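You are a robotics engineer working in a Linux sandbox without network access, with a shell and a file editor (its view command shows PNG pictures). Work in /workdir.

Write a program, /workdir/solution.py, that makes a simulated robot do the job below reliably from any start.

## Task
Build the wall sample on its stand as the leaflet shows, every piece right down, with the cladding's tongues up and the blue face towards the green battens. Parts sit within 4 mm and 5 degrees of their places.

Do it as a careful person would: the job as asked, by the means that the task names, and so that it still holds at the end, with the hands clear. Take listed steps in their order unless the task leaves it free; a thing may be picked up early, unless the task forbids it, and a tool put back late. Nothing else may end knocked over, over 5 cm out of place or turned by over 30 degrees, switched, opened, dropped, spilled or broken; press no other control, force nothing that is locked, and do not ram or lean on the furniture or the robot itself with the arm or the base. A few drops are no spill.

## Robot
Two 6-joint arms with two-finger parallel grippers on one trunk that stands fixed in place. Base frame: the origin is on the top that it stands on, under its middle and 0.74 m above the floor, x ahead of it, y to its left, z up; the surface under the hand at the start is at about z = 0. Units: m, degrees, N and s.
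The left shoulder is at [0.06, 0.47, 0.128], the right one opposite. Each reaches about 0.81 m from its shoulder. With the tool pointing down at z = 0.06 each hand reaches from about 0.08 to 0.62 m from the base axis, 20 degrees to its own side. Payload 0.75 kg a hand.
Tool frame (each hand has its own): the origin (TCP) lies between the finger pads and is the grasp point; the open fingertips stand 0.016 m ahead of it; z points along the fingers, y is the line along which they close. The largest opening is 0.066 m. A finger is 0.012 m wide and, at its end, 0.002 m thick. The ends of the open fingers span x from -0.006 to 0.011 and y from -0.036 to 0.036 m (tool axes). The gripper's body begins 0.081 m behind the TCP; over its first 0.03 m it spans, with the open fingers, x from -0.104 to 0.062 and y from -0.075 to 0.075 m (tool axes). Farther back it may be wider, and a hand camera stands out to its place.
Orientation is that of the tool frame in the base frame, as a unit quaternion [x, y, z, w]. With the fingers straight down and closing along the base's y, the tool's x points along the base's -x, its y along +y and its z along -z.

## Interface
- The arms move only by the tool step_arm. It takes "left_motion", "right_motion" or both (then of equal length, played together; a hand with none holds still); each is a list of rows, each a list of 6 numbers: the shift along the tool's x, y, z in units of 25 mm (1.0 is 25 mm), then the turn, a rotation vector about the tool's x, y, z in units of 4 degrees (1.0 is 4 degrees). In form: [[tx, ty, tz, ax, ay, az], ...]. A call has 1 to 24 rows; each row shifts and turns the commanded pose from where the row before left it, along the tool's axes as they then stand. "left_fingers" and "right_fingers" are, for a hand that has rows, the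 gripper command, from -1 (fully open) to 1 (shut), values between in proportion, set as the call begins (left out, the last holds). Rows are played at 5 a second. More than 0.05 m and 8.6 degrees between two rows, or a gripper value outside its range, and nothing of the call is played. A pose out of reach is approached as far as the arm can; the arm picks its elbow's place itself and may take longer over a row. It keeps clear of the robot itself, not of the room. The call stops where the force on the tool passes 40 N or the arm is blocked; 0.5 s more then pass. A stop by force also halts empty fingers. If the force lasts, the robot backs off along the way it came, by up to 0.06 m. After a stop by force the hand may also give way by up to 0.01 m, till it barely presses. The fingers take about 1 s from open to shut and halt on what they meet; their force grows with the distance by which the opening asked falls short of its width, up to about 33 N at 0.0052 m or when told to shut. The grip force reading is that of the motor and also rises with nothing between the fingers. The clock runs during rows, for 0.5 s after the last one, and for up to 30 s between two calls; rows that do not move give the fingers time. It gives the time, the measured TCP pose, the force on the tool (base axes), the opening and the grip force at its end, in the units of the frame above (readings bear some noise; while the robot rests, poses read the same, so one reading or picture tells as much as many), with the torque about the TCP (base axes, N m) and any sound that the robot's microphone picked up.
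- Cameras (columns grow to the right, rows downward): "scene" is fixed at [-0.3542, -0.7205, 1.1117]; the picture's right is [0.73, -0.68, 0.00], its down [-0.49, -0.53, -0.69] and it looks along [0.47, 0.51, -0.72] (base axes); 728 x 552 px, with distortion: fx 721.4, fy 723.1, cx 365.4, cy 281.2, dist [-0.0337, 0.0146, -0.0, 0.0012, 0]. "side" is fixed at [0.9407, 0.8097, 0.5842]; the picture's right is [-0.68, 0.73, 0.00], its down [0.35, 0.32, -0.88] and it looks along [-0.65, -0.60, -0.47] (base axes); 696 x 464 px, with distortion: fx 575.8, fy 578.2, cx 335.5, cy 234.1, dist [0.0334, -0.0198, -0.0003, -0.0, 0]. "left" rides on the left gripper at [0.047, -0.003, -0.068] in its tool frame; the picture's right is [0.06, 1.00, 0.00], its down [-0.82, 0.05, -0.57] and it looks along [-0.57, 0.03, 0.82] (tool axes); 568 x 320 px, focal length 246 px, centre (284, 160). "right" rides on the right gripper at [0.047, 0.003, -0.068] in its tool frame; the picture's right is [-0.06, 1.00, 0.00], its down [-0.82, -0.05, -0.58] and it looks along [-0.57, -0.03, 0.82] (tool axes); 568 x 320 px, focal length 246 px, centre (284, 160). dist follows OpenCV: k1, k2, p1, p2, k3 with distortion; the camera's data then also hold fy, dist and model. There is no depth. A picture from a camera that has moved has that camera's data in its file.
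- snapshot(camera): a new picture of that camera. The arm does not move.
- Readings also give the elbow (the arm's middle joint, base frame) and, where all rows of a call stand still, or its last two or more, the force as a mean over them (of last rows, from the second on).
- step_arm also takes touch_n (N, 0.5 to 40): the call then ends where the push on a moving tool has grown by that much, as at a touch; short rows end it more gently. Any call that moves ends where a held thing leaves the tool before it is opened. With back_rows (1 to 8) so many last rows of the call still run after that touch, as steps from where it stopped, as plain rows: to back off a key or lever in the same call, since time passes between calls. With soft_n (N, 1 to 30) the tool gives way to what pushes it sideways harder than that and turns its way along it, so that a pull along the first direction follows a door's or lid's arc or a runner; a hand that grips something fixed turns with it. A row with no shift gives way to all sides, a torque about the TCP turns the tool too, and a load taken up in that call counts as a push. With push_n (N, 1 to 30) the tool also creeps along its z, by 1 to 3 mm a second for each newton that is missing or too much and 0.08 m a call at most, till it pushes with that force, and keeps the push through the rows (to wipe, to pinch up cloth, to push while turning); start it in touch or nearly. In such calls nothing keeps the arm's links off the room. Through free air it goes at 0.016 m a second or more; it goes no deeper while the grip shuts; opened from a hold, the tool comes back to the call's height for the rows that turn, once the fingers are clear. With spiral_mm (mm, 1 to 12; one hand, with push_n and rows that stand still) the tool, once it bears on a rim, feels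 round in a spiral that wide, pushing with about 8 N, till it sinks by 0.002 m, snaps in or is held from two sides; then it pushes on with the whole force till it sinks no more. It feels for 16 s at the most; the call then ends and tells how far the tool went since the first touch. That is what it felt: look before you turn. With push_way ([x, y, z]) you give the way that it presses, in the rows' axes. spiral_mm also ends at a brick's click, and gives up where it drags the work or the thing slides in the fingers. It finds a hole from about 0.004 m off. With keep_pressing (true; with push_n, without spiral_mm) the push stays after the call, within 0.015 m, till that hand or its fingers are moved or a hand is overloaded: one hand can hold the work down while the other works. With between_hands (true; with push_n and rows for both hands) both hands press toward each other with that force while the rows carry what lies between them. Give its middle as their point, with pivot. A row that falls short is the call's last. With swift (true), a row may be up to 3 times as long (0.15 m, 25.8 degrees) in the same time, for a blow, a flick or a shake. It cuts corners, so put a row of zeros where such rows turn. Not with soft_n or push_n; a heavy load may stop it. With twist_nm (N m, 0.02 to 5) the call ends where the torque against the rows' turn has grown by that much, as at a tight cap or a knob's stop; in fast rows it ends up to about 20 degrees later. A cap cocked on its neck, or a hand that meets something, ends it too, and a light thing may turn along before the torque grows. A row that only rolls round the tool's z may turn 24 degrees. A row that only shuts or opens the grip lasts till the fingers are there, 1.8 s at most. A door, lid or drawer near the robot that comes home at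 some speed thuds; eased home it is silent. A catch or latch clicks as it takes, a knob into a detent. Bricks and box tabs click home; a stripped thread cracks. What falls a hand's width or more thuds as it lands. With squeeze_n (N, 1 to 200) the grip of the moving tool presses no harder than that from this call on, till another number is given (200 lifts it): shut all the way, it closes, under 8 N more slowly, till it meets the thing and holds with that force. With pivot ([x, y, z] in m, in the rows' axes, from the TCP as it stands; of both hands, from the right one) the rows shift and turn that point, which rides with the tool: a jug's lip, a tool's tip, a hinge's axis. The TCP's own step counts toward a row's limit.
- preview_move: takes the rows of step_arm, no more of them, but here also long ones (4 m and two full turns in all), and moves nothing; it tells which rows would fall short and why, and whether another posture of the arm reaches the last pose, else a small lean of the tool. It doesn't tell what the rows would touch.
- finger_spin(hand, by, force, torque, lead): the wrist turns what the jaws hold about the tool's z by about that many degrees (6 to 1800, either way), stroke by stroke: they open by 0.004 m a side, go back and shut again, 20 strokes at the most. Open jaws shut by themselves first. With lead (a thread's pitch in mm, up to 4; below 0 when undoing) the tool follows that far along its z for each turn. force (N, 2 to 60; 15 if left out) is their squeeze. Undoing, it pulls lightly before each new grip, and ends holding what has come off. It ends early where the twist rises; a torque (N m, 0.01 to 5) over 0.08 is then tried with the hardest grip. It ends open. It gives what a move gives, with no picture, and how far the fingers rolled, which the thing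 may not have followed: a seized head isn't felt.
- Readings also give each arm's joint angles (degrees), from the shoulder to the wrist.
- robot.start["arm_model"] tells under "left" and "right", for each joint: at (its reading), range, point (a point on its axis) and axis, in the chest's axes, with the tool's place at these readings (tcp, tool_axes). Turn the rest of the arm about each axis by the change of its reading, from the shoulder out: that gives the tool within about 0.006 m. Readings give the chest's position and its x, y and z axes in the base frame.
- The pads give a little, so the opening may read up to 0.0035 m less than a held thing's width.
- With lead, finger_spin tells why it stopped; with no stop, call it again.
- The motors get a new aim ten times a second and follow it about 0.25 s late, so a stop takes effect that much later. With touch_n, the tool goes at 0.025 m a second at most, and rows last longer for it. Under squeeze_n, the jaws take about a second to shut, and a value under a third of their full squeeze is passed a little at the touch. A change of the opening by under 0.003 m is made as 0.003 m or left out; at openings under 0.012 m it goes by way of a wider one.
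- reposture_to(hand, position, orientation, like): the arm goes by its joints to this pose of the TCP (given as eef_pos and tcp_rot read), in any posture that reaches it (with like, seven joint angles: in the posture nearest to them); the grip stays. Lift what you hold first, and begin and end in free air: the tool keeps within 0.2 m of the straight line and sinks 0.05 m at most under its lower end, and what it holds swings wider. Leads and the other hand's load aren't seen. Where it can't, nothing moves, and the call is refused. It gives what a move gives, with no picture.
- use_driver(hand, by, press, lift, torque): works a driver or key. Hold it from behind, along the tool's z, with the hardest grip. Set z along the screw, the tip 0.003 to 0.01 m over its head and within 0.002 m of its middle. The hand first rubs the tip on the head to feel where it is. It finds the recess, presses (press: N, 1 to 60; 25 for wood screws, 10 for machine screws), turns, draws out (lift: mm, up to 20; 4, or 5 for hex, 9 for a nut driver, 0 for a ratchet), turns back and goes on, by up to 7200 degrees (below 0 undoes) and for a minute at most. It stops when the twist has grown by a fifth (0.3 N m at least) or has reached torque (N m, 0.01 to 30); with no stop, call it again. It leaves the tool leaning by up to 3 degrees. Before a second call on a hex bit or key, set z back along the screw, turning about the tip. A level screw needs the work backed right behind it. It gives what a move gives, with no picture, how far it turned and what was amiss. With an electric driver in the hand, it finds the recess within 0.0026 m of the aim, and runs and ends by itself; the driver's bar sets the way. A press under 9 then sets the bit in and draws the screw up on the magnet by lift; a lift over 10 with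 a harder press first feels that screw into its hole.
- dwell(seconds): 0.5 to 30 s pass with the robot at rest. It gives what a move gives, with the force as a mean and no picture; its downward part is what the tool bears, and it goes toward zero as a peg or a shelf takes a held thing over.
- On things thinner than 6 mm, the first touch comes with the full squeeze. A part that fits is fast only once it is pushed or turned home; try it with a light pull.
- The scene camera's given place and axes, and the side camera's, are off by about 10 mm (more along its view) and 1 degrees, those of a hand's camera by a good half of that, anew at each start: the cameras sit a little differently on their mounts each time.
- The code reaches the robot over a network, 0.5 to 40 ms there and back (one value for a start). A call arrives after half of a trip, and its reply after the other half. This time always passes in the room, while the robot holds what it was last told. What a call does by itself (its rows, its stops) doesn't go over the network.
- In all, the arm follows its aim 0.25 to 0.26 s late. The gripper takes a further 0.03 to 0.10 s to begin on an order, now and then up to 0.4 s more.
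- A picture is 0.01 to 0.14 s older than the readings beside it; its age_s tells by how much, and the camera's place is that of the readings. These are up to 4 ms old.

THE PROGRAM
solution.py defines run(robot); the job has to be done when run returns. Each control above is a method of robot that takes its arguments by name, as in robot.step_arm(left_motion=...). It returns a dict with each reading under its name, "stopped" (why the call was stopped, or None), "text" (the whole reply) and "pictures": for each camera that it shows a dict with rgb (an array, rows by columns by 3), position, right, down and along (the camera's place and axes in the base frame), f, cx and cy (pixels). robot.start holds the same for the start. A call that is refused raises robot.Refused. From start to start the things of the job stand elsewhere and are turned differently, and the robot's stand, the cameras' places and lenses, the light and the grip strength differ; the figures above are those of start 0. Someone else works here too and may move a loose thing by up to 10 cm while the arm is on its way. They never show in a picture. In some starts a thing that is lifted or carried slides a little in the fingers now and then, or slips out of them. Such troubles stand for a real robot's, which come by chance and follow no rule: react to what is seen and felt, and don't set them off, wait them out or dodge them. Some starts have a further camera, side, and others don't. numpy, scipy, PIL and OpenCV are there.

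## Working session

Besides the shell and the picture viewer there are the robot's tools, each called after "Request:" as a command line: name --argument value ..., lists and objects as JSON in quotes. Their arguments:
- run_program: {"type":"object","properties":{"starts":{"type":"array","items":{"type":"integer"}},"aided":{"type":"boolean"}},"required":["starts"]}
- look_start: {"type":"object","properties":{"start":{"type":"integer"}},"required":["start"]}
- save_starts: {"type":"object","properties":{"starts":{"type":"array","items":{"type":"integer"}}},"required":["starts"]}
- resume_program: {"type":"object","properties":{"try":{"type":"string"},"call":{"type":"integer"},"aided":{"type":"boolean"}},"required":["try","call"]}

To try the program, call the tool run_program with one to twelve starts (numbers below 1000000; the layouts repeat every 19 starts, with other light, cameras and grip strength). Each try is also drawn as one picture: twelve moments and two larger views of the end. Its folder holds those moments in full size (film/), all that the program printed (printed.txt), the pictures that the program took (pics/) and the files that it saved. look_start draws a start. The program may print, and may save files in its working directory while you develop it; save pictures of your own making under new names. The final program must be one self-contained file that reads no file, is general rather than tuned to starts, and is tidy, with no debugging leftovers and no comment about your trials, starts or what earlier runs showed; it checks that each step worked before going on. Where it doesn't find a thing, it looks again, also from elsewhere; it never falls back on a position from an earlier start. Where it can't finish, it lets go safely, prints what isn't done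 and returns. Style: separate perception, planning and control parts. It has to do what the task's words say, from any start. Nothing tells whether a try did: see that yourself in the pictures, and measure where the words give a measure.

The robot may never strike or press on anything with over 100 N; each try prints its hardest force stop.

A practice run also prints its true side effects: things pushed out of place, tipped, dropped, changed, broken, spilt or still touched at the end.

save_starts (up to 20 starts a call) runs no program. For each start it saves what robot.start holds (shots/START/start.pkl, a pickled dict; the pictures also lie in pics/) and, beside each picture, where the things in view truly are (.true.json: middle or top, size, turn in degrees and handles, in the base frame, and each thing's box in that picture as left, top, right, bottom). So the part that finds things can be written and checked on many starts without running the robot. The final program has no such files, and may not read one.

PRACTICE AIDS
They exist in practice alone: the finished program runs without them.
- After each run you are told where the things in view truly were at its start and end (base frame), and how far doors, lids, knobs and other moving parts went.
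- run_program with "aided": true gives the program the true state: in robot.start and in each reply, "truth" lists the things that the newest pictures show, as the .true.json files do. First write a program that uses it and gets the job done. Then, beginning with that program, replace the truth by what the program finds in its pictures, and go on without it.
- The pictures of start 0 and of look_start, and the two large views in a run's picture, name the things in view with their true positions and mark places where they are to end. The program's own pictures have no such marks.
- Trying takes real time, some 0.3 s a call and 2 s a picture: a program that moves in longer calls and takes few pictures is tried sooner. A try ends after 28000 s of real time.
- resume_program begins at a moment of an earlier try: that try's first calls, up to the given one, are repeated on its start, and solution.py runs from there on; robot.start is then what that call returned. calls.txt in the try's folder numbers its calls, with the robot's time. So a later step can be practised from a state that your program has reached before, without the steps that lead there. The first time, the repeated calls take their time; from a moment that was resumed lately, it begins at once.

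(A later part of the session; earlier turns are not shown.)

```bash
cd /workdir; cat src/55_route.py src/57_view.py src/60_control.py
```

```text
# ---- Routes --------------------------------------------------------------------------

HAND_POINTS = np.array([[0, 0, 0.016], [-0.1, 0, -0.1], [0, 0.075, -0.08], [0, -0.075, -0.08]])


def clearance(arm, q, carried, obstacles, enough=0.06):
    """Least distance of the arm in postures q (n, 6), with the boxes that its tool carries, from anything."""
    frames = arm.frames(q)
    placed = carried.at(frames[-1])
    least = np.minimum.reduce([placed.bottom(), placed.gap(Boxes.join([obstacles, arm.foot()]), enough),
                               arm.links(q).gap(obstacles, enough)])
    outer = carried[carried.poses[:, 2, 3] > -0.15]
    folded = np.minimum(outer.at(inverse(frames[1]) @ frames[-1]).gap(UPPER_ARM, 0.03) - 0.012,
                        outer.at(inverse(frames[3]) @ frames[-1]).gap(LOWER_ARM, 0.03) - 0.004)
    return np.where(folded < 0, np.minimum(least, folded), least)


def travel(arm, a, b):
    """How far the hand's farthest-moving point goes between postures."""
    return norm(transform(arm.pose(a), HAND_POINTS) - transform(arm.pose(b), HAND_POINTS)).max(-1)


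def rise(arm, tool, carried, obstacles, wanted):
    """How far the tool has to back off for the wanted clearance, or for the most that is within reach."""
    distances = np.arange(0, 0.2, 0.005)
    q = arm.solve(backed_off(tool, distances))
    gaps = np.minimum(clearance(arm, q, carried, obstacles), wanted)
    slack, jump = arm.slack(q), np.abs(np.diff(q, axis=0, prepend=q[:1])).max(1)
    passable = (slack > min(slack[0], DEG) - 0.1 * DEG) & (gaps > min(gaps[0], 0.003) - 0.004) & (jump < 12 * DEG)
    return distances[np.argmax(np.where(np.logical_and.accumulate(passable), gaps + 1e-3 * distances * (gaps < wanted), -1))]


def postures_between(arm, start, goal, rng, count=16):
    """Random postures along the way, most of them raised."""
    vias = start + np.clip(rng.uniform(-0.4, 1.4, (count, 1)), 0, 1) * (goal - start)
    change = rng.normal([0, -18, 0, 0, 0, 0], [9, 16, 14, 8, 6, 8], (count, 6)) * DEG * rng.uniform(0.15, 1.3, (count, 1))
    change[:, 4] -= change[:, 1] + change[:, 2]
    return np.clip(vias + change, *arm.range)


def postures_near(arm, q, rng, count=40):
    """Random postures that lead out of a tight spot, mostly upward and within the plane of the pads."""
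    size = rng.uniform(0.3, 1.5, (count, 1))
    motions = rng.normal(0, spread([90, 15, 20], [10, 18, 6]) * size)
    near = arm.solve(raised(size[:, 0] * rng.uniform(0, 0.14, count)) @ arm.pose(q) @ [pose_of(motion) for motion in motions])
    return near[(arm.slack(near) > 0) & (np.abs(near - q).max(1) < 70 * DEG)][:count // 4]


def route(arm, start, goal, carried, obstacles, rng, floor=0.0):
    """Postures that lead from start to goal in straight joint moves, as high and wide of things as can be.

    The clearance that is asked for tapers to what the two ends themselves have.
    """
    ends = np.array([start, goal])
    end_gap = clearance(arm, ends, carried, obstacles)
    end_height = carried.at(arm.pose(ends)).bottom()
    for margin, height, taper, rounds in ((0.04, 0.2, 0.2, 3), (0.028, 0, 0.1, 10), (0.018, 0, 0.05, 25), (0.01, 0, 0.02, 50)):
        def free(q):
            away = travel(arm, q[:, None], ends)
            high = carried.at(arm.pose(q)).bottom() >= np.minimum(max(height, floor), (end_height + 2 * taper * away).min(1)) - 0.004
            return high & (clearance(arm, q, carried, obstacles, margin) >= np.minimum(margin, (end_gap + taper * away).min(1)) - 0.002)

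        def is_open(a, b):
            line = np.linspace(a, b, int(sweep(a, b) / margin * 1.5) + 4)
            return free(line[2::5]).all() and free(line).all()

        def targets():
            q = np.concatenate([postures_between(arm, start, goal, rng), *[postures_near(arm, end, rng) for end in ends]])
            return rng.permutation(q[free(q)])[:10]

        if is_open(start, goal):
            return ends[1:]
        path = join_trees(ends, targets, free, is_open, margin, rounds, rng)
        if path is not None:
            for _ in range(4):
                path = shortened(path[::-1], is_open)
            return path[1:]
    return None


def sweep(a, b):
    """A bound on how far the arm or its load moves between postures."""
    return norm((b - a) * [0.6, 0.6, 0.5, 0.35, 0.35, 0.15])


def join_trees(ends, targets, free, is_open, spacing, rounds, rng):
    """Grows a tree of free postures from each end, towards random targets and each other, until they meet."""
    trees = [[[end]] for end in ends]  # each node is kept as the way that leads to it
    for _ in range(rounds):
        aims = targets()
        for tree, other in (trees, trees[::-1]):
            nodes, goals = np.array([way[-1] for way in tree]), np.r_[aims, [way[-1] for way in other[-3:]]]
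            parents = sweep(nodes[:, None], goals).argmin(0)
            reach = np.minimum(1, 10 * spacing / (sweep(nodes[parents], goals) + 1e-9))[:, None]
            lines = nodes[parents] + np.linspace(0.1, 1, 10)[:, None, None] * reach * (goals - nodes[parents])
            steps = np.logical_and.accumulate(free(lines.reshape(-1, 6)).reshape(10, -1)).sum(0)
            tree += [tree[parent] + [lines[count - 1 - (count < 10), i]] for i, (parent, count) in enumerate(zip(parents, steps)) if count > 1]
        apart = sweep(np.array([way[-1] for way in trees[0]])[:, None], np.array([way[-1] for way in trees[1]]))
        for pair in rng.permutation(np.argsort(apart, axis=None)[:40])[:6]:
            out, back = (tree[i] for tree, i in zip(trees, np.unravel_index(pair, apart.shape)))
            if is_open(out[-1], back[-1]):
                return np.array(out + back[::-1])
    return None


def shortened(path, is_open):
    """The path with its corners cut wherever that is free."""
    path = np.concatenate([np.linspace(a, b, int(sweep(a, b) / 0.12) + 2)[:-1] for a, b in zip(path, path[1:])] + [path[-1:]])
    corners = [0]
    while corners[-1] < len(path) - 1:
        here = corners[-1]
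        corners.append(next(i for i in range(len(path) - 1, here, -1) if i == here + 1 or is_open(path[here], path[i])))
    return path[corners]


# ---- Viewpoints ----------------------------------------------------------------------

# Postures of the right arm, mirrored for the left: out of the way, and looking over the table from all sides.
PARKED = np.array([-20, -35, 95, 0, 115, 0]) * DEG
SURVEY = np.array([[-32, 0, 66, 41, 120, 99], [-35, -39, 96, -22, 105, -98], [-23, 1, 52, -13, 118, -99],
                   [-15, -11, 78, -1, 117, -81], [9, 8, 55, 14, 112, -84], [45, 19, 41, 14, 119, -83],
                   [58, -25, 94, -16, 108, -48], [68, -38, 88, 24, 105, 65], [71, -21, 72, 26, 105, 90],
                   [66, -18, 88, -18, 111, 90], [70, 2, 59, 3, 98, 99], [51, 20, 44, 39, 96, 93],
                   [52, -10, 77, 3, 118, 88], [28, -3, 73, -14, 117, 82]]) * DEG
SURVEY_HEIGHT = 0.29


def imagined(view, q):
    """The view as it would be in another posture, without its picture."""
    other = copy(view)
    other.q = q
    other.refresh()
    return other


def survey_near(views, spots, things, count):
    """(arm, posture) for those survey postures that show most of the table around these spots."""
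    points = (np.array(spots)[:, None] * [1, 1, 0] + np.mgrid[-0.1:0.11:0.05, -0.1:0.11:0.05, 0.03:1].reshape(3, -1).T).reshape(-1, 3)
    options = [imagined(view, q) for view in views for q in mirrored(view.arm.hand, SURVEY)]
    merit = [(view.locate(points, things)[1] / norm(points - view.camera[:3, 3])).sum() for view in options]
    return [(options[i].arm, options[i].q) for i in sorted(np.argsort(merit)[-count:])]


def postures_facing(arm, target, obstacles, rng, count=3000):
    """Random postures, clear of the obstacles, in which the arm's camera faces the target; the nearest come first."""
    distance = np.sort(rng.uniform(0.2, 0.6, count))
    azimuth, pitch, roll = rng.uniform([-180, 95, -180], [180, 170, 180], (count, 3)).T * DEG
    cameras = shift(target) @ turn(Z, azimuth) @ turn(Y, pitch) @ raised(-distance) @ turn(Z, roll) @ turn(X, -8 * DEG)
    q = arm.solve(cameras @ inverse(arm.camera_mount()))
    q = q[(arm.slack(q) > 3 * DEG) & (np.abs(q[:, 3]) < 100 * DEG)]
    return q[(clearance(arm, q, hand_boxes(FULL_OPENING), obstacles) > 0.04) & (hand_boxes(FULL_OPENING).at(arm.pose(q)).bottom() > 0.16)]


def expected_error(view, part, pose, stand, occluders):
    """How uncertain the view would leave the underside of a part at this pose against the stand."""
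    cov = np.zeros((6, 6))
    for kind, at, hidden_by in ((part, pose, stand.boxes()), (STAND, stand.pose(), part.boxes.at(pose))):
        samples = edge_samples(view, kind, at, Boxes.join([occluders, hidden_by]))
        axes = adjoint(inverse(pose) @ at)
        cov += axes @ np.linalg.inv(samples.slope.T * samples.weight @ samples.slope + np.diag(spread(3, 2) ** -2)) @ axes.T
    return np.sqrt(np.diag(cov) @ np.square([1, 1, 0.5, 0.04, 0.03, part.boxes.halves[0, Y]]))


def viewpoints(scene, view, body, pose, swept):
    """Postures for the view's arm to watch the body arrive at pose, best first; swept is what the other arm takes up."""
    stand = scene.all_of(STAND)[0]
    target = (body.kind.centre(pose) + STAND.centre(stand.pose()) + [0, 0, 0.05]) / 2
    options = postures_facing(view.arm, target, Boxes.join([scene.things(), swept]), scene.rng)
    options = np.r_[options[:30], options[30::1 + len(options) // 30]]
    occluders = Boxes.join([scene.things(body, stand), swept])
    return options[np.argsort([expected_error(imagined(view, q), body.kind, pose, stand, occluders) for q in options])]


# ======================================================================================
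# Control
# ======================================================================================

class Setback(Exception):
    """A step did not work, and has to be planned afresh."""


class Drive:
    """Moves one arm so that its joints read what is asked, in spite of their friction.

    Each joint trails its command by a play that opposes its last motion, which is allowed for.
    The command also carries a bias, which is learnt from where the joints come to rest.
    """

    PLAY = np.array([0.3, 0.07, 0.5, 0.14, 0.13, 0.28]) * DEG
    PLAY_BY_REACH = np.array([0, 1.25, 0, 0, 0, 0]) * DEG
    ROW_UNITS = np.r_[[0.025] * 3, [4 * DEG] * 3]

    def __init__(self, robot, arm):
        self.robot, self.arm = robot, arm
        self.aim, self.lag = read_pose(robot.start, arm.hand), np.zeros(6)

    def step(self, rows, **options):
        hand = self.arm.hand
        reply = self.robot.step_arm(**{f"{hand}_motion": rows}, **options)
        self.arm.read(reply)
        if reply["stopped"] or "out of reach" in reply["text"]:
            self.aim, self.lag = read_pose(reply, hand), np.zeros(6)
            raise Setback(f"the {hand} arm stopped: {reply['stopped'] or 'out of reach'}")

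    def follow(self, path, pace=0.03, touching=False):
        """Goes through the postures of path, easing in and out; pace is the hand's way in one row."""
        start = self.arm.q
        path = np.array([start, *path])
        legs = np.maximum(travel(self.arm, path[:-1], path[1:]), np.abs(np.diff(path, axis=0)).max(1) * 0.3)
        along = np.r_[0, np.cumsum(legs + 1e-6)]
        speeds = np.ones(int(along[-1] / pace) + 3)
        speeds[[0, -1]], speeds[-2] = 0.4, 0.7
        postures = np.stack([np.interp(np.cumsum(speeds) / speeds.sum() * along[-1], along, joint) for joint in path.T], 1)
        rows = []
        for before, posture in zip([start, *postures], postures):
            self.lag = np.clip(self.lag + (posture - before) / (0.06 * DEG), -1, 1)
            reach = norm(link_frames(np.zeros(3), posture)[4][:2, 3])
            command = posture + (self.PLAY + self.PLAY_BY_REACH * reach) * self.lag
            rows += self.rows_to(link_frames(self.arm.shoulder, command)[-1])
        rows.append([0.0] * 6)
        for first in range(0, len(rows), 24):
            self.step(rows[first:first + 24])
        if not touching:
            bias = min(0.5 + along[-1] / 0.2, 1) * (path[-1] - self.arm.q)
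            self.aim = link_frames(self.arm.shoulder, command - bias)[-1]

    def rows_to(self, aim):
        motion = vector_of(inverse(self.aim) @ aim)
        count = int(max(norm(motion[:3]) / 0.048, norm(motion[3:]) / (8.3 * DEG))) + 1
        part = pose_of(np.r_[0, 0, 0, motion[3:] / count])[:3, :3]
        self.aim = aim
        return [(np.r_[motion[:3] @ np.linalg.matrix_power(part, i), motion[3:]] / count / self.ROW_UNITS).tolist()
                for i in range(count)]

    def glide(self, tool, pace=0.015, touching=False):
        """Moves the tool along a straight line."""
        start = self.arm.pose()
        motion = vector_of(inverse(start) @ tool)
        shares = np.linspace(0, 1, int(norm(motion[:3]) / 0.015) + 2)[1:]
        path = self.arm.solve(start @ [pose_of(motion * share) for share in shares])
        if self.arm.slack(path).min() < min(self.arm.slack(self.arm.q), 0) - 1.5 * DEG:
            raise Setback(f"the {self.arm.hand} arm does not reach")
        self.follow(path, pace, touching)

    def miss(self, tool, points):
        """How far points that ride with the tool are from where this pose would have them."""
        return transform(self.arm.pose(), points) - transform(tool, points)

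    def settle(self, tool, points, tolerance):
        """Corrects until points that ride with the tool are this near their places, as seen from above."""
        for _ in range(4):
            if norm(self.miss(tool, points) * [1, 1, 0.3]).max() < tolerance:
                break
            self.glide(tool)

    def press(self, tool, firmness):
        """Lowers the tool past this pose until it is held back by firmness (a distance), then eases off."""
        for extra in (0.001, 0.004, 0.007):
            goal = raised(-firmness - extra) @ tool
            self.glide(goal, touching=True)
            if self.arm.pose()[2, 3] - goal[2, 3] > firmness:
                break
        self.lag[:] = 0
        self.follow([self.arm.q], touching=True)

    def fingers(self, opening):
        command = float(np.clip(1 - 2 * opening / FULL_OPENING, -1, 1))
        self.step([[0.0] * 6], **{f"{self.arm.hand}_fingers": command})
```

```bash
cd /workdir; cat src/65_skills.py src/70_job.py
```

```text
# ---- Skills --------------------------------------------------------------------------

FINGERTIPS = np.array([[x, 0, z] for x in (-0.02, 0.02) for z in (-0.02, 0.016)])
SHUT_HAND = hand_boxes(0)
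STRIDE, JAM = 0.011, 0.0035


class Skills:
    """Moves under the eyes of the hand cameras; each raises Setback where it does not work."""

    def __init__(self, robot):
        self.robot, self.scene = robot, Scene(robot.start)
        self.arms = list(self.scene.arms.values())
        self.drives = {arm: Drive(robot, arm) for arm in self.arms}

    def picture(self, arm):
        return View(self.robot.snapshot(camera=arm.hand)["pictures"][arm.hand], arm, self.scene.other(arm))

    # Getting about

    def go(self, arm, goal, floor=0.0):
        scene = self.scene
        path = route(arm, arm.q, goal, scene.carried(arm), scene.obstacles(arm), scene.rng, floor)
        if path is None:
            raise Setback(f"there is no free route for the {arm.hand} arm")
        for posture in path:
            room = clearance(arm, np.array([arm.q, posture]), scene.carried(arm), scene.obstacles(arm)).min()
            self.drives[arm].follow([posture], 0.035 if room > 0.035 else 0.025)

    def park(self, arm):
        goal = mirrored(arm.hand, PARKED)
        if np.abs(arm.q - goal).max() > 3 * DEG:
            self.go(arm, goal, SURVEY_HEIGHT if self.scene.missing else 0)

    def back_off(self, arm):
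        """Lifts the hand, with what it holds, clear of what is around it."""
        scene = self.scene
        distance = rise(arm, arm.pose(), scene.carried(arm) if scene.on(arm) else SHUT_HAND, scene.obstacles(arm), 0.03)
        start = arm.pose()
        for part in [0.012, distance] if distance > 0.02 else [distance] if distance else []:
            self.drives[arm].glide(backed_off(start, [part])[0], touching=part < distance)

    def tour(self, stops):
        """Pictures from these (arm, posture) stops, high over the table."""
        views = []
        for arm, posture in stops:
            try:
                self.park(self.scene.other(arm))
                self.go(arm, posture, SURVEY_HEIGHT)
                views.append(self.picture(arm))
            except Setback as reason:
                print(f"Leaving out one view: {reason}.")
        return views

    # Taking and setting down

    def take(self, move):
        arm, body, drive = move.arm, move.body, self.drives[move.arm]
        self.park(self.scene.other(arm))
        drive.fingers(move.opening())
        planned = move.tool()
        hover = rise(arm, planned, SHUT_HAND, body.boxes(), 0.03)
        self.go(arm, arm.solve(backed_off(planned, [hover])[0]))
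        body.loosen(LEANING / 2)
        view = self.picture(arm)
        self.scene.check_table(view)
        if body in self.scene.bodies:
            self.scene.reconsider(view, body)

        def aim(distance):
            change = vector_of(inverse(planned) @ move.tool())
            if body not in self.scene.bodies or norm(change[:3]) > 0.012 or norm(change[3:]) > 10 * DEG:
                raise Setback("it is not where it was")
            return backed_off(move.tool(), [distance])[0]

        near = max(hover - 0.024, 0)
        drive.settle(aim(near), FINGERTIPS, 0.002)
        self.confirm(arm, body)
        drive.settle(aim(near), FINGERTIPS, 0.0012)
        for distance in np.linspace(near, 0, int(near / STRIDE) + 2)[1:]:
            drive.glide(aim(distance), touching=True)
            if drive.miss(aim(distance), FINGERTIPS)[:, Z].mean() > JAM:
                raise Setback("the fingers met something")
        self.confirm(arm, body)
        drive.settle(aim(0), FINGERTIPS, 0.0015)
        self.grip(move)
        self.back_off(arm)
        self.watch(body, arm)

    def confirm(self, arm, body):
        body.loosen(2 * CREEP)
        view = self.picture(arm)
        if self.scene.observe(view, [body], may_move=True).get(body, 1) < GOOD_FIT and self.scene.is_gone(view, body):
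            self.scene.lose(body)

    def grip(self, move):
        """Shuts the fingers; the pads square the body, which keeps its place within their plane."""
        arm, body = move.arm, move.body
        self.drives[arm].fingers(0)
        if not -0.006 < arm.opening - move.width < 0.002:
            self.drives[arm].fingers(move.opening())
            self.scene.lose(body)
            raise Setback("the fingers did not close on it")
        slid = vector_of(inverse(arm.pose()) @ move.tool()) * [1, 0, 1, 0, 1, 0]
        body.put(arm.pose() @ pose_of(slid) @ inverse(move.grasp), GRIPPED + abs(move.swivel) * SLIP, arm, arm.pose())
        arm.load_changed()

    def watch(self, body, *arms):
        """Takes new pictures of a held body and of the stand."""
        stands = self.scene.all_of(STAND)
        if body.carrier.opening < 0.005:
            raise Setback("it slipped out of the fingers")
        body.loosen(WOBBLE)
        for stand in stands:
            stand.loosen(CREEP)
        for arm in arms:
            self.scene.observe(self.picture(arm), [*stands, body], may_move=True)

    def let_go(self, body, opening, carrier=None):
        arm = body.carrier
        self.drives[arm].fingers(opening)
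        body.put(body.pose(), LEANING / 2, carrier)
        arm.load_changed()

    def set_down(self, move, spot):
        arm, body, drive = move.arm, move.body, self.drives[move.arm]

        def aim(height):
            return raised(height) @ spot @ inverse(body.on_carrier())

        self.park(self.scene.other(arm))
        self.go(arm, arm.solve(aim(0.03)))
        self.watch(body, arm)
        drive.settle(aim(0.007), body.kind.boxes.at(body.on_carrier()).corners()[0], 0.0015)
        drive.press(aim(0), 0.002)
        self.let_go(body, pick_opening(move.width))
        body.put(body.kind.levelled(body.pose())[0], FLAT)
        self.back_off(arm)
        self.scene.check_table(self.picture(arm))

    # Fitting parts

    def post_observer(self, arm, body, poses):
        """Brings the other hand to where it sees the body pass through these poses."""
        scene, observer = self.scene, self.scene.other(arm)
        self.drives[observer].fingers(FULL_OPENING)
        tools = poses @ inverse(body.on_carrier())
        postures = [arm.q, *arm.solve(np.r_[tools, raised([0.04]) @ tools[-1]])]
        swept = Boxes.join([arm.foot(), body.kind.boxes.at(poses[0]), *[arm.boxes(q) for q in postures]])
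        for posture in viewpoints(scene, self.picture(observer), body, poses[-2], swept)[:4]:
            try:
                return self.go(observer, posture)
            except Setback as reason:
                print(f"Trying another viewpoint: {reason}.")

    def insert(self, move, stops, right_down):
        """Leads the held body through the stops (in the stand's axes) and lets go of it at the last."""
        arm, body, drive = move.arm, move.body, self.drives[move.arm]
        stand, observer = self.scene.all_of(STAND)[0], self.scene.other(arm)

        def aim(stop):
            return stand.pose() @ shift(stop) @ inverse(body.on_carrier())

        def underside():
            return transform(body.on_carrier(), body.kind.boxes.corners()[0, ::2])

        def line_up(stop):
            for _ in range(4):
                drive.settle(aim(stop), underside(), 0.0008)
                self.watch(body, observer)
                if norm(drive.miss(aim(stop), underside()) * [1, 1, 0.3]).max() < 0.0011:
                    break

        def advance(a, b):
            """The way is fixed at its start: to follow the stand with a part that is in it would drag it along."""
            way = [aim(stop) for stop in np.linspace(a, b, int(np.ceil(norm(b - a) / STRIDE)) + 1)[1:]]
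            held = body.on_carrier()
            for count, tool in enumerate(way):
                drive.glide(tool, touching=True)
                if count < 2:
                    self.watch(body, observer)
                if drive.miss(tool @ held @ inverse(body.on_carrier()), underside())[:, Z].max() > JAM:
                    return False
            return True

        self.go(arm, arm.solve(aim(stops[0])))
        self.post_observer(arm, body, stand.pose() @ shift(stops))
        self.watch(body, arm, observer)
        drive.glide(aim(stops[0]))
        for a, b in zip(stops[1:], stops[2:]):
            aside = np.zeros(3)
            for attempt in range(6):
                line_up(a + aside)
                if advance(a + aside, b):
                    break
                self.watch(body, observer)
                roll = (inverse(stand.pose()) @ body.pose())[Z, Y]
                aside = self.scene.rng.normal(0, 0.0007 * (attempt > 0), 3) * [1, 0.5, 0] - [0, np.clip(roll / 20, -0.0008, 0.0008), 0]
                drive.glide(raised(stand.pose()[2, 3] + a[Z] - body.boxes().bottom()) @ arm.pose(), touching=True)
                if attempt == 2:
                    self.post_observer(arm, body, stand.pose() @ shift(stops))
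            else:
                raise Setback("it does not go in")
        if right_down:
            drive.press(raised(aim(stops[-1])[2, 3] - arm.pose()[2, 3]) @ arm.pose(), 0.003)
        self.watch(body, observer)
        self.let_go(body, release_opening(move.width), stand)
        self.back_off(arm)

    def push_down(self, arm, tool, height):
        """Presses with shut fingers from this height above the tool pose down to it."""
        drive = self.drives[arm]
        self.park(self.scene.other(arm))
        drive.fingers(0)
        self.go(arm, arm.solve(raised(height + 0.02) @ tool))
        drive.settle(raised(height + 0.006) @ tool, FINGERTIPS, 0.0015)
        for level in np.linspace(height, 0, int(height / STRIDE) + 2):
            drive.glide(raised(level) @ tool, touching=True)
            if drive.miss(raised(level) @ tool, FINGERTIPS)[:, Z].mean() > JAM:
                break
        drive.press(arm.pose(), 0.005)
        self.back_off(arm)


# ======================================================================================
# The job
# ======================================================================================

class Unfinished(Exception):
    """The job cannot go on."""


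class Job:
    ATTEMPTS = 9

    def __init__(self, robot):
        self.skills = Skills(robot)
        self.scene, self.arms = self.skills.scene, self.skills.arms
        self.planner = Planner(self.scene)
        self.built = []
        self.unfound = 0

    def build(self):
        self.survey()
        for place in WALL:
            self.install(place)

    # Finding things

    def whole_table(self, scatter):
        """Stops for a tour over the whole table, scattered by this angle around the usual ones."""
        return [(arm, np.clip(q + self.scene.rng.uniform(-1, 1, 6) * [1, 0, 0, 1, 0, 3] * scatter, *arm.range))
                for arm in self.arms for q in mirrored(arm.hand, SURVEY)]

    def survey(self):
        for arm in self.arms:
            with suppress(Setback):
                self.skills.drives[arm].follow([arm.q - [0, 14 * DEG, 0, 0, 0, 0]])
        for scatter in (0, 8 * DEG, 12 * DEG):
            views = self.skills.tour(self.whole_table(scatter))
            if STAND in self.scene.missing:
                self.scene.calibrate(views)
            if STAND not in self.scene.missing:
                self.scene.search(views)
            if not self.scene.missing:
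                break
        if STAND in self.scene.missing:
            raise Unfinished("the stand was not found")
        self.unfound = len(self.scene.missing)

    def loose(self, kind):
        """The loose bodies of a kind, after a search for whatever has gone missing."""
        scene = self.scene

        def at_hand():
            return [body for body in scene.all_of(kind) if body.carrier is None and STAND not in scene.missing]

        views = []
        for scatter in (None, 0, 10 * DEG):
            if at_hand() and len(scene.missing) <= self.unfound:
                break
            if scatter is not None:
                views += self.skills.tour(self.whole_table(scatter))
            elif scene.lost:
                spots = [body.pose()[:3, 3] for body in scene.lost]
                views += self.skills.tour(survey_near([self.skills.picture(arm) for arm in self.arms], spots, scene.things(), 7))
            for view in views:
                scene.check_table(view)
            if views:
                scene.search(views)
        self.unfound = len(scene.missing)
        if not at_hand():
            raise Unfinished(f"the {'stand' if STAND in scene.missing else kind.name} was not found")
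        return at_hand()

    # Building

    def install(self, place):
        for _ in range(self.ATTEMPTS):
            bodies = self.loose(place.kind)
            move = self.planner.next_move(place, bodies)
            if move is None:
                self.scene.lose(bodies[0])
                continue
            try:
                self.transfer(move, place)
            except Setback as reason:
                print(f"Trying the {place.kind.name} again: {reason}.")
                self.recover(move, place)
            if move.body.carrier is not None and self.seat(move.body, place):
                self.built.append(move.body)
                return
        raise Unfinished(f"the {place.kind.name} could not be fitted")

    def transfer(self, move, place):
        """Takes the body into the wall or, where this hold does not allow that, to a better spot on the table."""
        self.skills.take(move)
        stops = self.planner.way_in(move, place) if move.spot is None else None
        if stops is None:
            self.put_by(move, place)
        else:
            self.skills.insert(move, stops, np.allclose(stops[-1], place.pose()[:3, 3]))

    def put_by(self, move, place):
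        spot = self.planner.spot_for(move, place)
        if spot is None:
            raise Setback("there is no room to set it down")
        self.skills.set_down(move, spot)

    def recover(self, move, place):
        """Frees the hand after a setback."""
        arm, body = move.arm, move.body
        for _ in range(4):
            try:
                if body.carrier is arm and arm.opening < 0.005:
                    self.skills.let_go(body, move.width, self.scene.all_of(STAND)[0])
                self.skills.back_off(arm)
                if body.carrier is arm:
                    self.put_by(replace(move, spot=None), place)
                return
            except Setback as reason:
                print(f"Freeing the {arm.hand} hand again: {reason}.")
        if body.carrier is arm:
            raise Unfinished(f"the {place.kind.name} could not be set down")

    def seat(self, body, place):
        """Checks that a body that was let go sits in its place, and presses it down where it stands proud."""
        stand = body.carrier
        for pushes_left in (2, 1, 0):
            if norm(body.on_carrier()[:2, 3] - place.pose()[:2, 3]) > 0.012:
                break
            merit = self.scene.find_released([self.skills.picture(arm) for arm in self.arms], body, stand.pose() @ place.pose())
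            error = place.error(body.on_carrier())
            if merit < 0.1:
                break
            if norm(error[:2]) < 0.003 and error[Z] < 0.002 and norm(error[3:]) < 3 * DEG:
                return True
            push = self.planner.push(body, stand.pose() @ place.pose())
            if not pushes_left or push is None or norm(error[:2]) > 0.005:
                body.put(body.pose(), LEANING)
                return False
            with suppress(Setback):
                self.skills.push_down(*push, max(error[Z], 0))
        self.scene.lose(body)
        return False

    def stand_clear(self):
        for arm in self.arms:
            with suppress(Setback):
                self.skills.park(arm)


def run(robot):
    job = Job(robot)
    try:
        job.build()
        print("The wall sample is built.")
    except Unfinished as reason:
        print(f"Not done, as {reason}. Still to be fitted: {', '.join(place.kind.name for place in WALL[len(job.built):])}.")
    job.stand_clear()
```

```bash
cd /workdir; cat dev/x_trace.py; cat tmp/tr.sh; ls runs/016_start9 | head; cat runs/016_start9/printed.txt | head -30; cat runs/016_start4/printed.txt | head -30; cat tmp/mock.txt | tail -40
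```

```text
# ---- development tracing (not part of the program) ----
def _instrument():
    import pickle,time,os,functools,traceback
    np.set_printoptions(suppress=True,precision=1,linewidth=220)
    os.makedirs('st',exist_ok=True);F=open('trace.txt','w',buffering=1);S=dict(n=0,pic=0,t0=time.time(),truth={},reply={},depth=0,scene=None)
    NAME={STAND:'sample stand',PLASTER:'plasterboard piece',STRAND:'strand board piece',FIBRE:'fibre board piece',BATTEN:'treated batten',STUD:'tenoned stud',INSULATION:'insulation block',PLATE:'top plate',CLADDING:'cladding board'}
    U=spread(1,1)
    import sys,types
    M=sys.modules['sol']=types.ModuleType('sol')
    for c in (Scene,Belief,ArmModel,Body,Kind,Boxes): c.__module__='sol';setattr(M,c.__name__,c)
    def log(*a): F.write(f"{S['n']:4d} {time.time()-S['t0']:4.0f} "+' '*S['depth']+' '.join(map(str,a))+'\n')
    class Abort(Exception): pass
    class Robot:
        def __init__(s,r): s.r=r;s.start=r.start;s.Refused=r.Refused
        def __getattr__(s,name):
            def call(**k):
                if S['n']>int(os.environ.get('MAXCALLS',1300)) or S.get('again',0)>7: raise Abort()
                r=getattr(s.r,name)(**k);S['n']+=1
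                if name=='snapshot': S['truth']=r.get('truth',[]);S['picture']=r['pictures'][k['camera']]
                else:
                    S['reply']=r
                    if r['stopped']: log('STOPPED',r['stopped'])
                return r
            return call
    def true_of(body):
        T=[t for t in S['truth'] if t['name']==NAME.get(body.kind)];st=[t for t in S['truth'] if t['name']=='sample stand'];sb=S['scene'].all_of(STAND)
        if st and sb: S['C']=sb[0].pose()@inverse(shift([*st[0]['centre'][:2],0])@turn(Z,st[0]['yaw']*DEG))
        if not T or 'C' not in S or body.kind is STAND: return ''
        p=inverse(S['C'])@body.pose();c=transform(p,np.array([[0,0,body.kind.height/2]]))[0];t=min(T,key=lambda t:norm(c-t['centre']))
        e=(c-t['centre'])/MM
        if sb: e=e@(inverse(S['C'])@sb[0].pose())[:3,:3]
        return f"err{e} yaw{(np.arctan2(p[1,0],p[0,0])/DEG-t['yaw']+90)%180-90:.1f} tilt {np.arccos(abs(p[2,2]).clip(0,1))/DEG:.1f}/{t['tilt']}"
    def wrap(cls,name,before=None,after=None):
        f=getattr(cls,name)
        @functools.wraps(f)
        def g(*a,**k):
            if before: log(name,before(*a,**k))
            S['depth']+=bool(before)
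            try: r=f(*a,**k)
            except Exception as e: log(name,'raised',repr(e));raise
            finally: S['depth']-=bool(before)
            if after:
                t=after(r,*a,**k)
                if t: log(name,'->',t)
            return r
        setattr(cls,name,g)
    def mv(m): return 'None' if m is None else f"{m.body.kind.name} {m.arm.hand} w{m.width/MM:.0f} lean{np.arccos(-m.tool()[2,2])/DEG:.0f} cost{m.cost:.0f} at{m.tool()[:3,3]/MM} grasp{m.grasp[:3,3]/MM} {'' if m.spot is None else 'spot'+str(m.spot[:3,3]/MM)}"
    def followed(r,d,path,pace=0,touching=False):
        a=d.arm;e=vector_of(inverse(a.pose(path[-1]))@a.pose());e=(a.pose()[:3,3]-a.pose(path[-1])[:3,3])/MM
        return f"{a.hand[0]}{'T' if touching else ' '} n{len(path)} e{e} dq{((a.q-path[-1])/DEG*10).round().astype(int)} F{np.round(S['reply'][a.hand+'_force']).astype(int)}"+(f" q{(a.q/DEG).round().astype(int)}" if pace>.02 else '')
    wrap(Drive,'follow',None,followed)
    wrap(Drive,'fingers',None,lambda r,d,o:f'{o/MM:.1f} reads {d.arm.opening/MM:.1f} force {S["reply"][d.arm.hand+"_grip_force"]}')
    wrap(Drive,'press',lambda *a:'')
    def pictured(v,k,arm):
        S['scene']=k.scene;p=dict(S['picture']);p['rgb']=cv2.imencode('.png',p['rgb'])[1]
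        pickle.dump(dict(scene=k.scene,hand=arm.hand,picture=p,truth=S['truth']),open(f"st/{S['n']:04d}.pkl",'wb'))
    wrap(Skills,'picture',None,pictured)
    ob=Scene.observe;tr=Scene.track
    def track(s,view,body,extra=None):
        f=tr(s,view,body,extra);S.setdefault('fits',{}).setdefault(body,[]).append(f);return f
    def observe(s,view,bodies,may_move=False):
        S['fits']={};P={b:inverse(view.arm.pose(view.q)@view.arm.camera_mount())@b.pose() for b in bodies};r=ob(s,view,bodies,may_move)
        if may_move or len(s.missing)<3 and S['depth']>1:
            for b in r:
                d=vector_of(inverse(P[b])@inverse(view.camera)@b.pose())/U
                log(f" see {view.arm.hand[0]} {b.kind.name[:6]:6} n{S['fits'][b][0].count} q",'/'.join(f'{f.quality:.2f}' for f in S['fits'][b]),'d',d,true_of(b))
        return r
    Scene.observe=observe;Scene.track=track
    wrap(Scene,'search',lambda s,v:len(v),lambda r,s,v:f'missing {[k.name for k in s.missing]}')
    wrap(Scene,'lose',lambda s,b:b.kind.name)
    wrap(Scene,'likeliest',None,lambda r,s,v,k,p,m,*a:None if np.allclose(r,p) or not a else f'SWITCH {k.name} {vector_of(inverse(p)@r)/U}')
    wrap(Scene,'find_released',lambda *a:'',lambda r,s,v,b,p:f'merit {r:.2f} off {vector_of(inverse(p)@b.pose())/U} {true_of(b)}')
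    wrap(Planner,'next_move',None,lambda r,*a:mv(r))
    for n in ('take','set_down','insert','push_down','back_off','post_observer','let_go','tour'): wrap(Skills,n,lambda *a:'')
    wrap(Skills,'grip',None,lambda r,k,m:f"slid {vector_of(m.body.on_carrier()@m.grasp)/U}")
    wrap(Job,'seat',lambda j,b,p:b.kind.name,lambda r,*a:str(r))
    wrap(Job,'recover',lambda *a:'')
    global run,print
    plain,show=run,print
    def print(*a): log('PRINT',*a);show(S['n'],*a);S['again']=S.get('again',0)+('again' in str(a[0]))
    def run(robot):
        try: plain(Robot(robot))
        except Abort: print('WATCHDOG')
        except Exception: print(traceback.format_exc()[-900:])
        show(f"calls {S['n']} real {time.time()-S['t0']:.0f} cpu {time.process_time():.0f} t {S['reply']['t']}")


_instrument()
#!/bin/bash
# tr.sh run from to
awk -v a=$2 -v b=$3 '$1>=a && $1<=b' /workdir/runs/$1/trace.txt | sed -E 's/^ *([0-9]+) +[0-9]+ +/\1 /; s/follow -> //; s/ +/ /g; s/\[ /[/g' | cut -c1-${4:-130}
calls.txt
film
film.png
pics
printed.txt
solution.py
st
trace.txt
297 Trying the cladding board again: the fingers met something.
313 Trying the cladding board again: the right arm stopped: out of reach.
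327 Trying the cladding board again: the fingers met something.
342 Trying the cladding board again: the fingers met something.
354 Trying the cladding board again: the fingers met something.
367 Trying the cladding board again: the right arm stopped: out of reach.
380 Trying the cladding board again: the right arm stopped: out of reach.
396 Trying the cladding board again: the right arm stopped: out of reach.
396 WATCHDOG
calls 396 real 1067 cpu 128 t 632.5
139 Trying the strand board again: the left arm does not reach.
444 Trying the batten again: the fingers met something.
543 Trying the fibre board again: the right arm stopped: stopped in row 5 (right hand): the held thing left the tool; the commanded pose is now the measured one.
867 Trying the top plate again: the right arm stopped: out of reach.
873 Trying the top plate again: the right arm stopped: out of reach.
877 Trying the top plate again: the right arm stopped: out of reach.
881 Trying the top plate again: the right arm stopped: out of reach.
885 Trying the top plate again: the right arm stopped: out of reach.
885 WATCHDOG
calls 885 real 2398 cpu 258 t 1344.6
0: (gap 60/8/11) pl.L12@7=8 [1.4] st.L15@11=1 [1.3] cl.L19@30=27 [1.3] cl.L19@30=23 [1.8] cl.R19@21=13 cl.L19@45=6 [1.6] ba.L38@14=2 [1.7] ba.L38@135=15 ba.L38@14=4 [1.7] fi.L22@14=2 [1.1] in.R60@21=10 in.L60@7=4 [1.4] st.L30@30=3 [1.7] st.R30@45=6 [1.6] to.R58@45=10 [1.5] calls 432 rows 2707 pics 204 79s
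1: pl.L12@7=57 pl.L12@21=57 pl.R12@45=5 [1.3] st.L15@14=57 (route 81 4s) st.R15@45=9 [2.5] cl.R19@0=20 [2.1] cl.R19@0=15 [2.0] cl.R19@7=6 [1.9] ba.L38@30=3 [1.1] ba.L25@180=25 ba.L38@45=10 [1.3] fi.L22@7=57 fi.R22@60=23 fi.R22@14=4 [1.0] in.R60@14=2 [1.4] st.R16@30=3 [1.2] st.R45@7=13 st.R16@45=8 [2.1] (gap 32/3/4) to.R58@0=5 [1.2] (gap 3/3/60) calls 529 rows 3685 pics 228 109s
2: (gap 60/8/10) pl.L12@0=9 [1.4] st.L15@10=1 [1.0] cl.L19@21=4 [1.7] cl.R19@7=8 cl.L19@14=2 [1.6] cl.R19@7=9 cl.L19@21=2 [1.5] ba.L38@0=1 [1.6] ba.L38@0=2 [1.4] fi.L22@14=1 [0.8] in.R60@0=9 in.L60@21=3 [1.3] st.L16@21=2 [2.3] st.R30@45=7 [1.9] to.R58@14=15 (gap 60/4/4) to.L58@7=5 [1.7] (gap 3/3/60) calls 466 rows 3286 pics 210 87s
3: pl.L12@7=1 [1.0] st.L15@7=2 [1.3] cl.R19@14=4 [1.4] (gap 30/8/8) cl.R19@0=3 [2.3] cl.R19@30=6 [1.3] ba.L38@21=3 [1.9] ba.L38@124=9 [1.4] fi.L22@0=4 [1.6] in.R58@7=8 in.L60@30=3 [1.4] st.R16@45=7 [1.2] st.R16@45=6 [1.2] to.R58@45=18 (gap 60/4/4) to.L58@0=6 [1.3] (gap 3/3/60) calls 420 rows 2745 pics 198 74s
4: pl.L12@7=3 [1.0] st.L15@21=18 st.R15@14=4 [1.6] cl.R19@14=3 [1.7] cl.R19@7=1 [2.3] cl.R19@7=1 [2.0] ba.L38@30=5 [1.3] ba.L38@30=7 [1.3] (gap -0/-0/32) fi.L22@30=18 fi.R22@21=4 [1.3] in.R60@0=6 [1.6] st.R30@45=8 [1.2] st.R16@30=3 [1.2] (route 396 5s) (gap 32/3/4) to.R58@0=7 [1.5] (gap 3/-1/60) calls 423 rows 2775 pics 198 79s
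5: (gap 60/10/10) pl.L12@0=9 [1.0] st.L15@8=1 [2.0] cl.L19@7=6 [2.7] cl.R19@21=7 [1.9] cl.R19@21=7 [2.0] ba.L38@0=3 [2.8] ba.L38@7=1 [2.8] fi.L22@0=1 [1.0] in.R58@7=8 in.L60@21=2 [2.2] st.L16@14=4 [1.7] st.L16@30=3 [1.6] to.R58@14=18 to.L58@60=6 [1.7] calls 432 rows 2816 pics 198 72s
6: (gap 60/8/11) pl.L12@14=9 [1.3] st.L15@10=1 [1.5] cl.L19@21=5 [2.1] cl.L19@14=4 [2.8] cl.L19@31=4 [1.9] ba.L38@0=1 [1.1] ba.L38@21=3 [1.7] fi.L22@7=1 [1.5] in.R60@21=8 in.L60@14=2 [1.3] st.R16@60=8 [1.1] st.R58@14=11 st.L30@21=5 [1.9] (gap 60/3/4) to.R58@0=13 (gap 4/3/60) (gap 60/3/4) to.L58@7=4 [1.8] (gap 3/3/60) calls 435 rows 2961 pics 204 58s
8: pl.L12@0=15 pl.L12@21=4 [1.3] st.L15@30=6 [1.6] cl.L19@30=11 cl.L19@14=3 [1.7] cl.R19@21=13 (gap 30/8/8) (gap 60/7/7) cl.L19@21=4 (gap 7/7/24) [1.2] cl.R19@21=54 (gap 35/11/11) cl.L19@30=3 [2.1] ba.L38@30=3 [1.2] ba.L38@135=13 ba.L38@14=2 [1.3] fi.L22@14=4 [1.5] in.R60@21=5 [1.4] st.R16@45=6 [1.1] st.R16@45=5 [1.2] to.R58@21=9 [1.4] calls 494 rows 3327 pics 216 84s
9: pl.L12@6=1 [1.1] st.L15@14=3 [1.2] cl.R19@14=3 [2.3] cl.R19@0=2 [2.2] cl.R19@0=3 [1.3] ba.L38@14=4 [2.9] ba.L38@21=2 [2.7] fi.L22@0=4 [0.9] in.R60@0=15 in.L60@45=8 [1.6] st.R16@45=6 [2.1] st.L16@45=5 [1.3] to.R58@21=19 to.L58@69=8 [1.1] calls 436 rows 2890 pics 198 67s
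10: pl.L12@1=1 [1.5] st.L15@7=2 [2.2] cl.R19@21=4 [2.5] cl.R19@14=3 [1.9] cl.R19@14=3 [1.8] ba.L38@14=2 [2.6] ba.L38@14=2 [2.8] fi.L22@0=4 [0.9] in.R60@0=12 in.L60@45=6 [2.5] st.L16@30=4 [1.6] st.L16@45=5 [1.5] to.R58@14=19 to.L58@76=7 [1.5] calls 428 rows 2826 pics 198 78s
11: pl.L12@0=3 [1.2] st.L15@21=16 st.R15@0=4 [1.8] cl.R19@14=3 [1.3] cl.R19@7=2 [2.5] FAIL Unfinished('the cladding board could not be fitted') calls 148 rows 936 pics 89 33s
12: (gap 60/11/13) pl.L12@1=9 [1.0] st.L15@8=1 [1.5] cl.L19@14=3 [1.4] cl.L19@0=2 [2.3] cl.R19@7=8 cl.L19@7=2 [1.7] ba.L38@14=2 [2.7] ba.L38@7=1 [2.9] fi.L22@7=1 [1.0] in.R60@0=7 in.L60@14=2 [2.4] st.L16@60=8 [1.6] st.L30@45=7 [1.4] (gap 60/3/4) to.R58@7=14 (gap 4/4/60) (route 415 3s) (gap 60/3/4) to.L58@7=4 [1.3] (gap 3/3/60) calls 441 rows 3022 pics 204 84s
13: pl.L12@14=4 [1.2] st.L15@0=60 st.L15@0=58 st.R15@45=19 st.R15@7=4 [2.4] cl.R19@14=5 [2.4] cl.R19@7=2 [2.1] cl.R19@30=5 [2.0] ba.L38@30=6 [1.4] ba.L38@45=8 [1.5] fi.L22@7=60 fi.L22@7=60 fi.L22@60=23 fi.R22@30=4 [1.2] in.R60@14=5 [1.4] st.L16@45=6 [1.4] st.R45@30=14 st.R16@30=5 [1.4] (gap 31/4/4) to.R58@0=6 [1.5] (gap 3/3/60) calls 534 rows 3706 pics 228 96s
14: pl.L12@1=20 pl.L12@60=9 [1.3] st.L15@45=5 [1.0] cl.R19@30=9 [2.0] cl.R19@21=6 [1.7] cl.R19@45=11 [1.6] ba.L38@0=4 [1.5] ba.L25@30=10 ba.L38@0=2 [2.0] fi.L22@14=2 [1.3] in.R60@7=51 in.L60@30=13 in.L60@7=5 [1.3] st.L30@30=5 [1.0] st.R45@21=8 st.L30@21=2 [1.8] to.R58@45=14 to.L58@135=5 [1.2] calls 515 rows 3432 pics 222 94s
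15: (gap 60/12/13) pl.L12@4=7 [1.1] st.L15@10=1 [1.8] cl.L19@21=4 [3.2] cl.R19@7=9 cl.L19@7=2 [2.1] cl.R19@14=9 cl.L19@7=1 [2.1] ba.L38@7=1 [1.2] ba.L38@0=1 [1.7] fi.L22@14=1 [1.4] in.R60@45=9 [1.4] st.L16@60=6 [1.8] st.R16@45=7 [1.2] FAIL Unfinished('the top plate could not be fitted') calls 401 rows 2709 pics 208 82s
16: pl.L12@7=3 [1.1] st.L15@14=4 [1.5] cl.R19@14=3 [2.4] cl.R19@7=2 [2.1] cl.R19@7=2 [2.2] ba.L25@14=10 ba.R38@30=4 [1.5] ba.L38@21=3 [3.0] fi.L22@30=22 fi.R22@7=5 [1.3] in.R60@14=5 [1.4] st.R16@45=6 [1.9] st.R16@30=6 [0.9] (gap 31/4/4) to.R58@7=8 [1.8] (gap 3/3/60) calls 416 rows 2745 pics 198 78s
17: (gap 60/10/10) pl.L12@0=9 [1.2] st.L15@10=1 [1.4] cl.L19@30=8 [1.7] cl.R19@7=9 cl.L19@7=2 [1.6] cl.R19@30=6 [1.6] ba.L38@0=1 [1.7] ba.L38@14=3 [1.7] fi.L22@14=1 [0.8] in.R60@7=12 in.L60@14=6 [1.3] st.L16@30=5 [2.1] st.R58@30=12 st.L30@21=5 [1.3] (gap 60/4/4) to.R58@0=14 (gap 4/3/60) (gap 60/2/4) to.L58@7=5 [1.3] (route 461 3s) (gap 3/0/60) calls 465 rows 3120 pics 210 87s
18: pl.L12@1=22 pl.L12@75=11 [1.2] st.L15@45=11 [1.0] cl.R19@14=3 [2.7] cl.R19@7=1 [1.7] cl.R19@30=3 [1.0] ba.L38@45=9 ba.R38@0=2 [1.8] ba.L38@7=6 [1.5] fi.L22@30=5 [0.9] in.R60@7=5 [1.6] st.R30@21=3 [1.8] st.R30@21=6 [1.0] (gap 32/3/4) to.R58@7=6 [1.5] (gap 3/3/60) calls 421 rows 2743 pics 198 82s

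real	12m23.006s
user	21m56.330s
sys	1m19.014s
```

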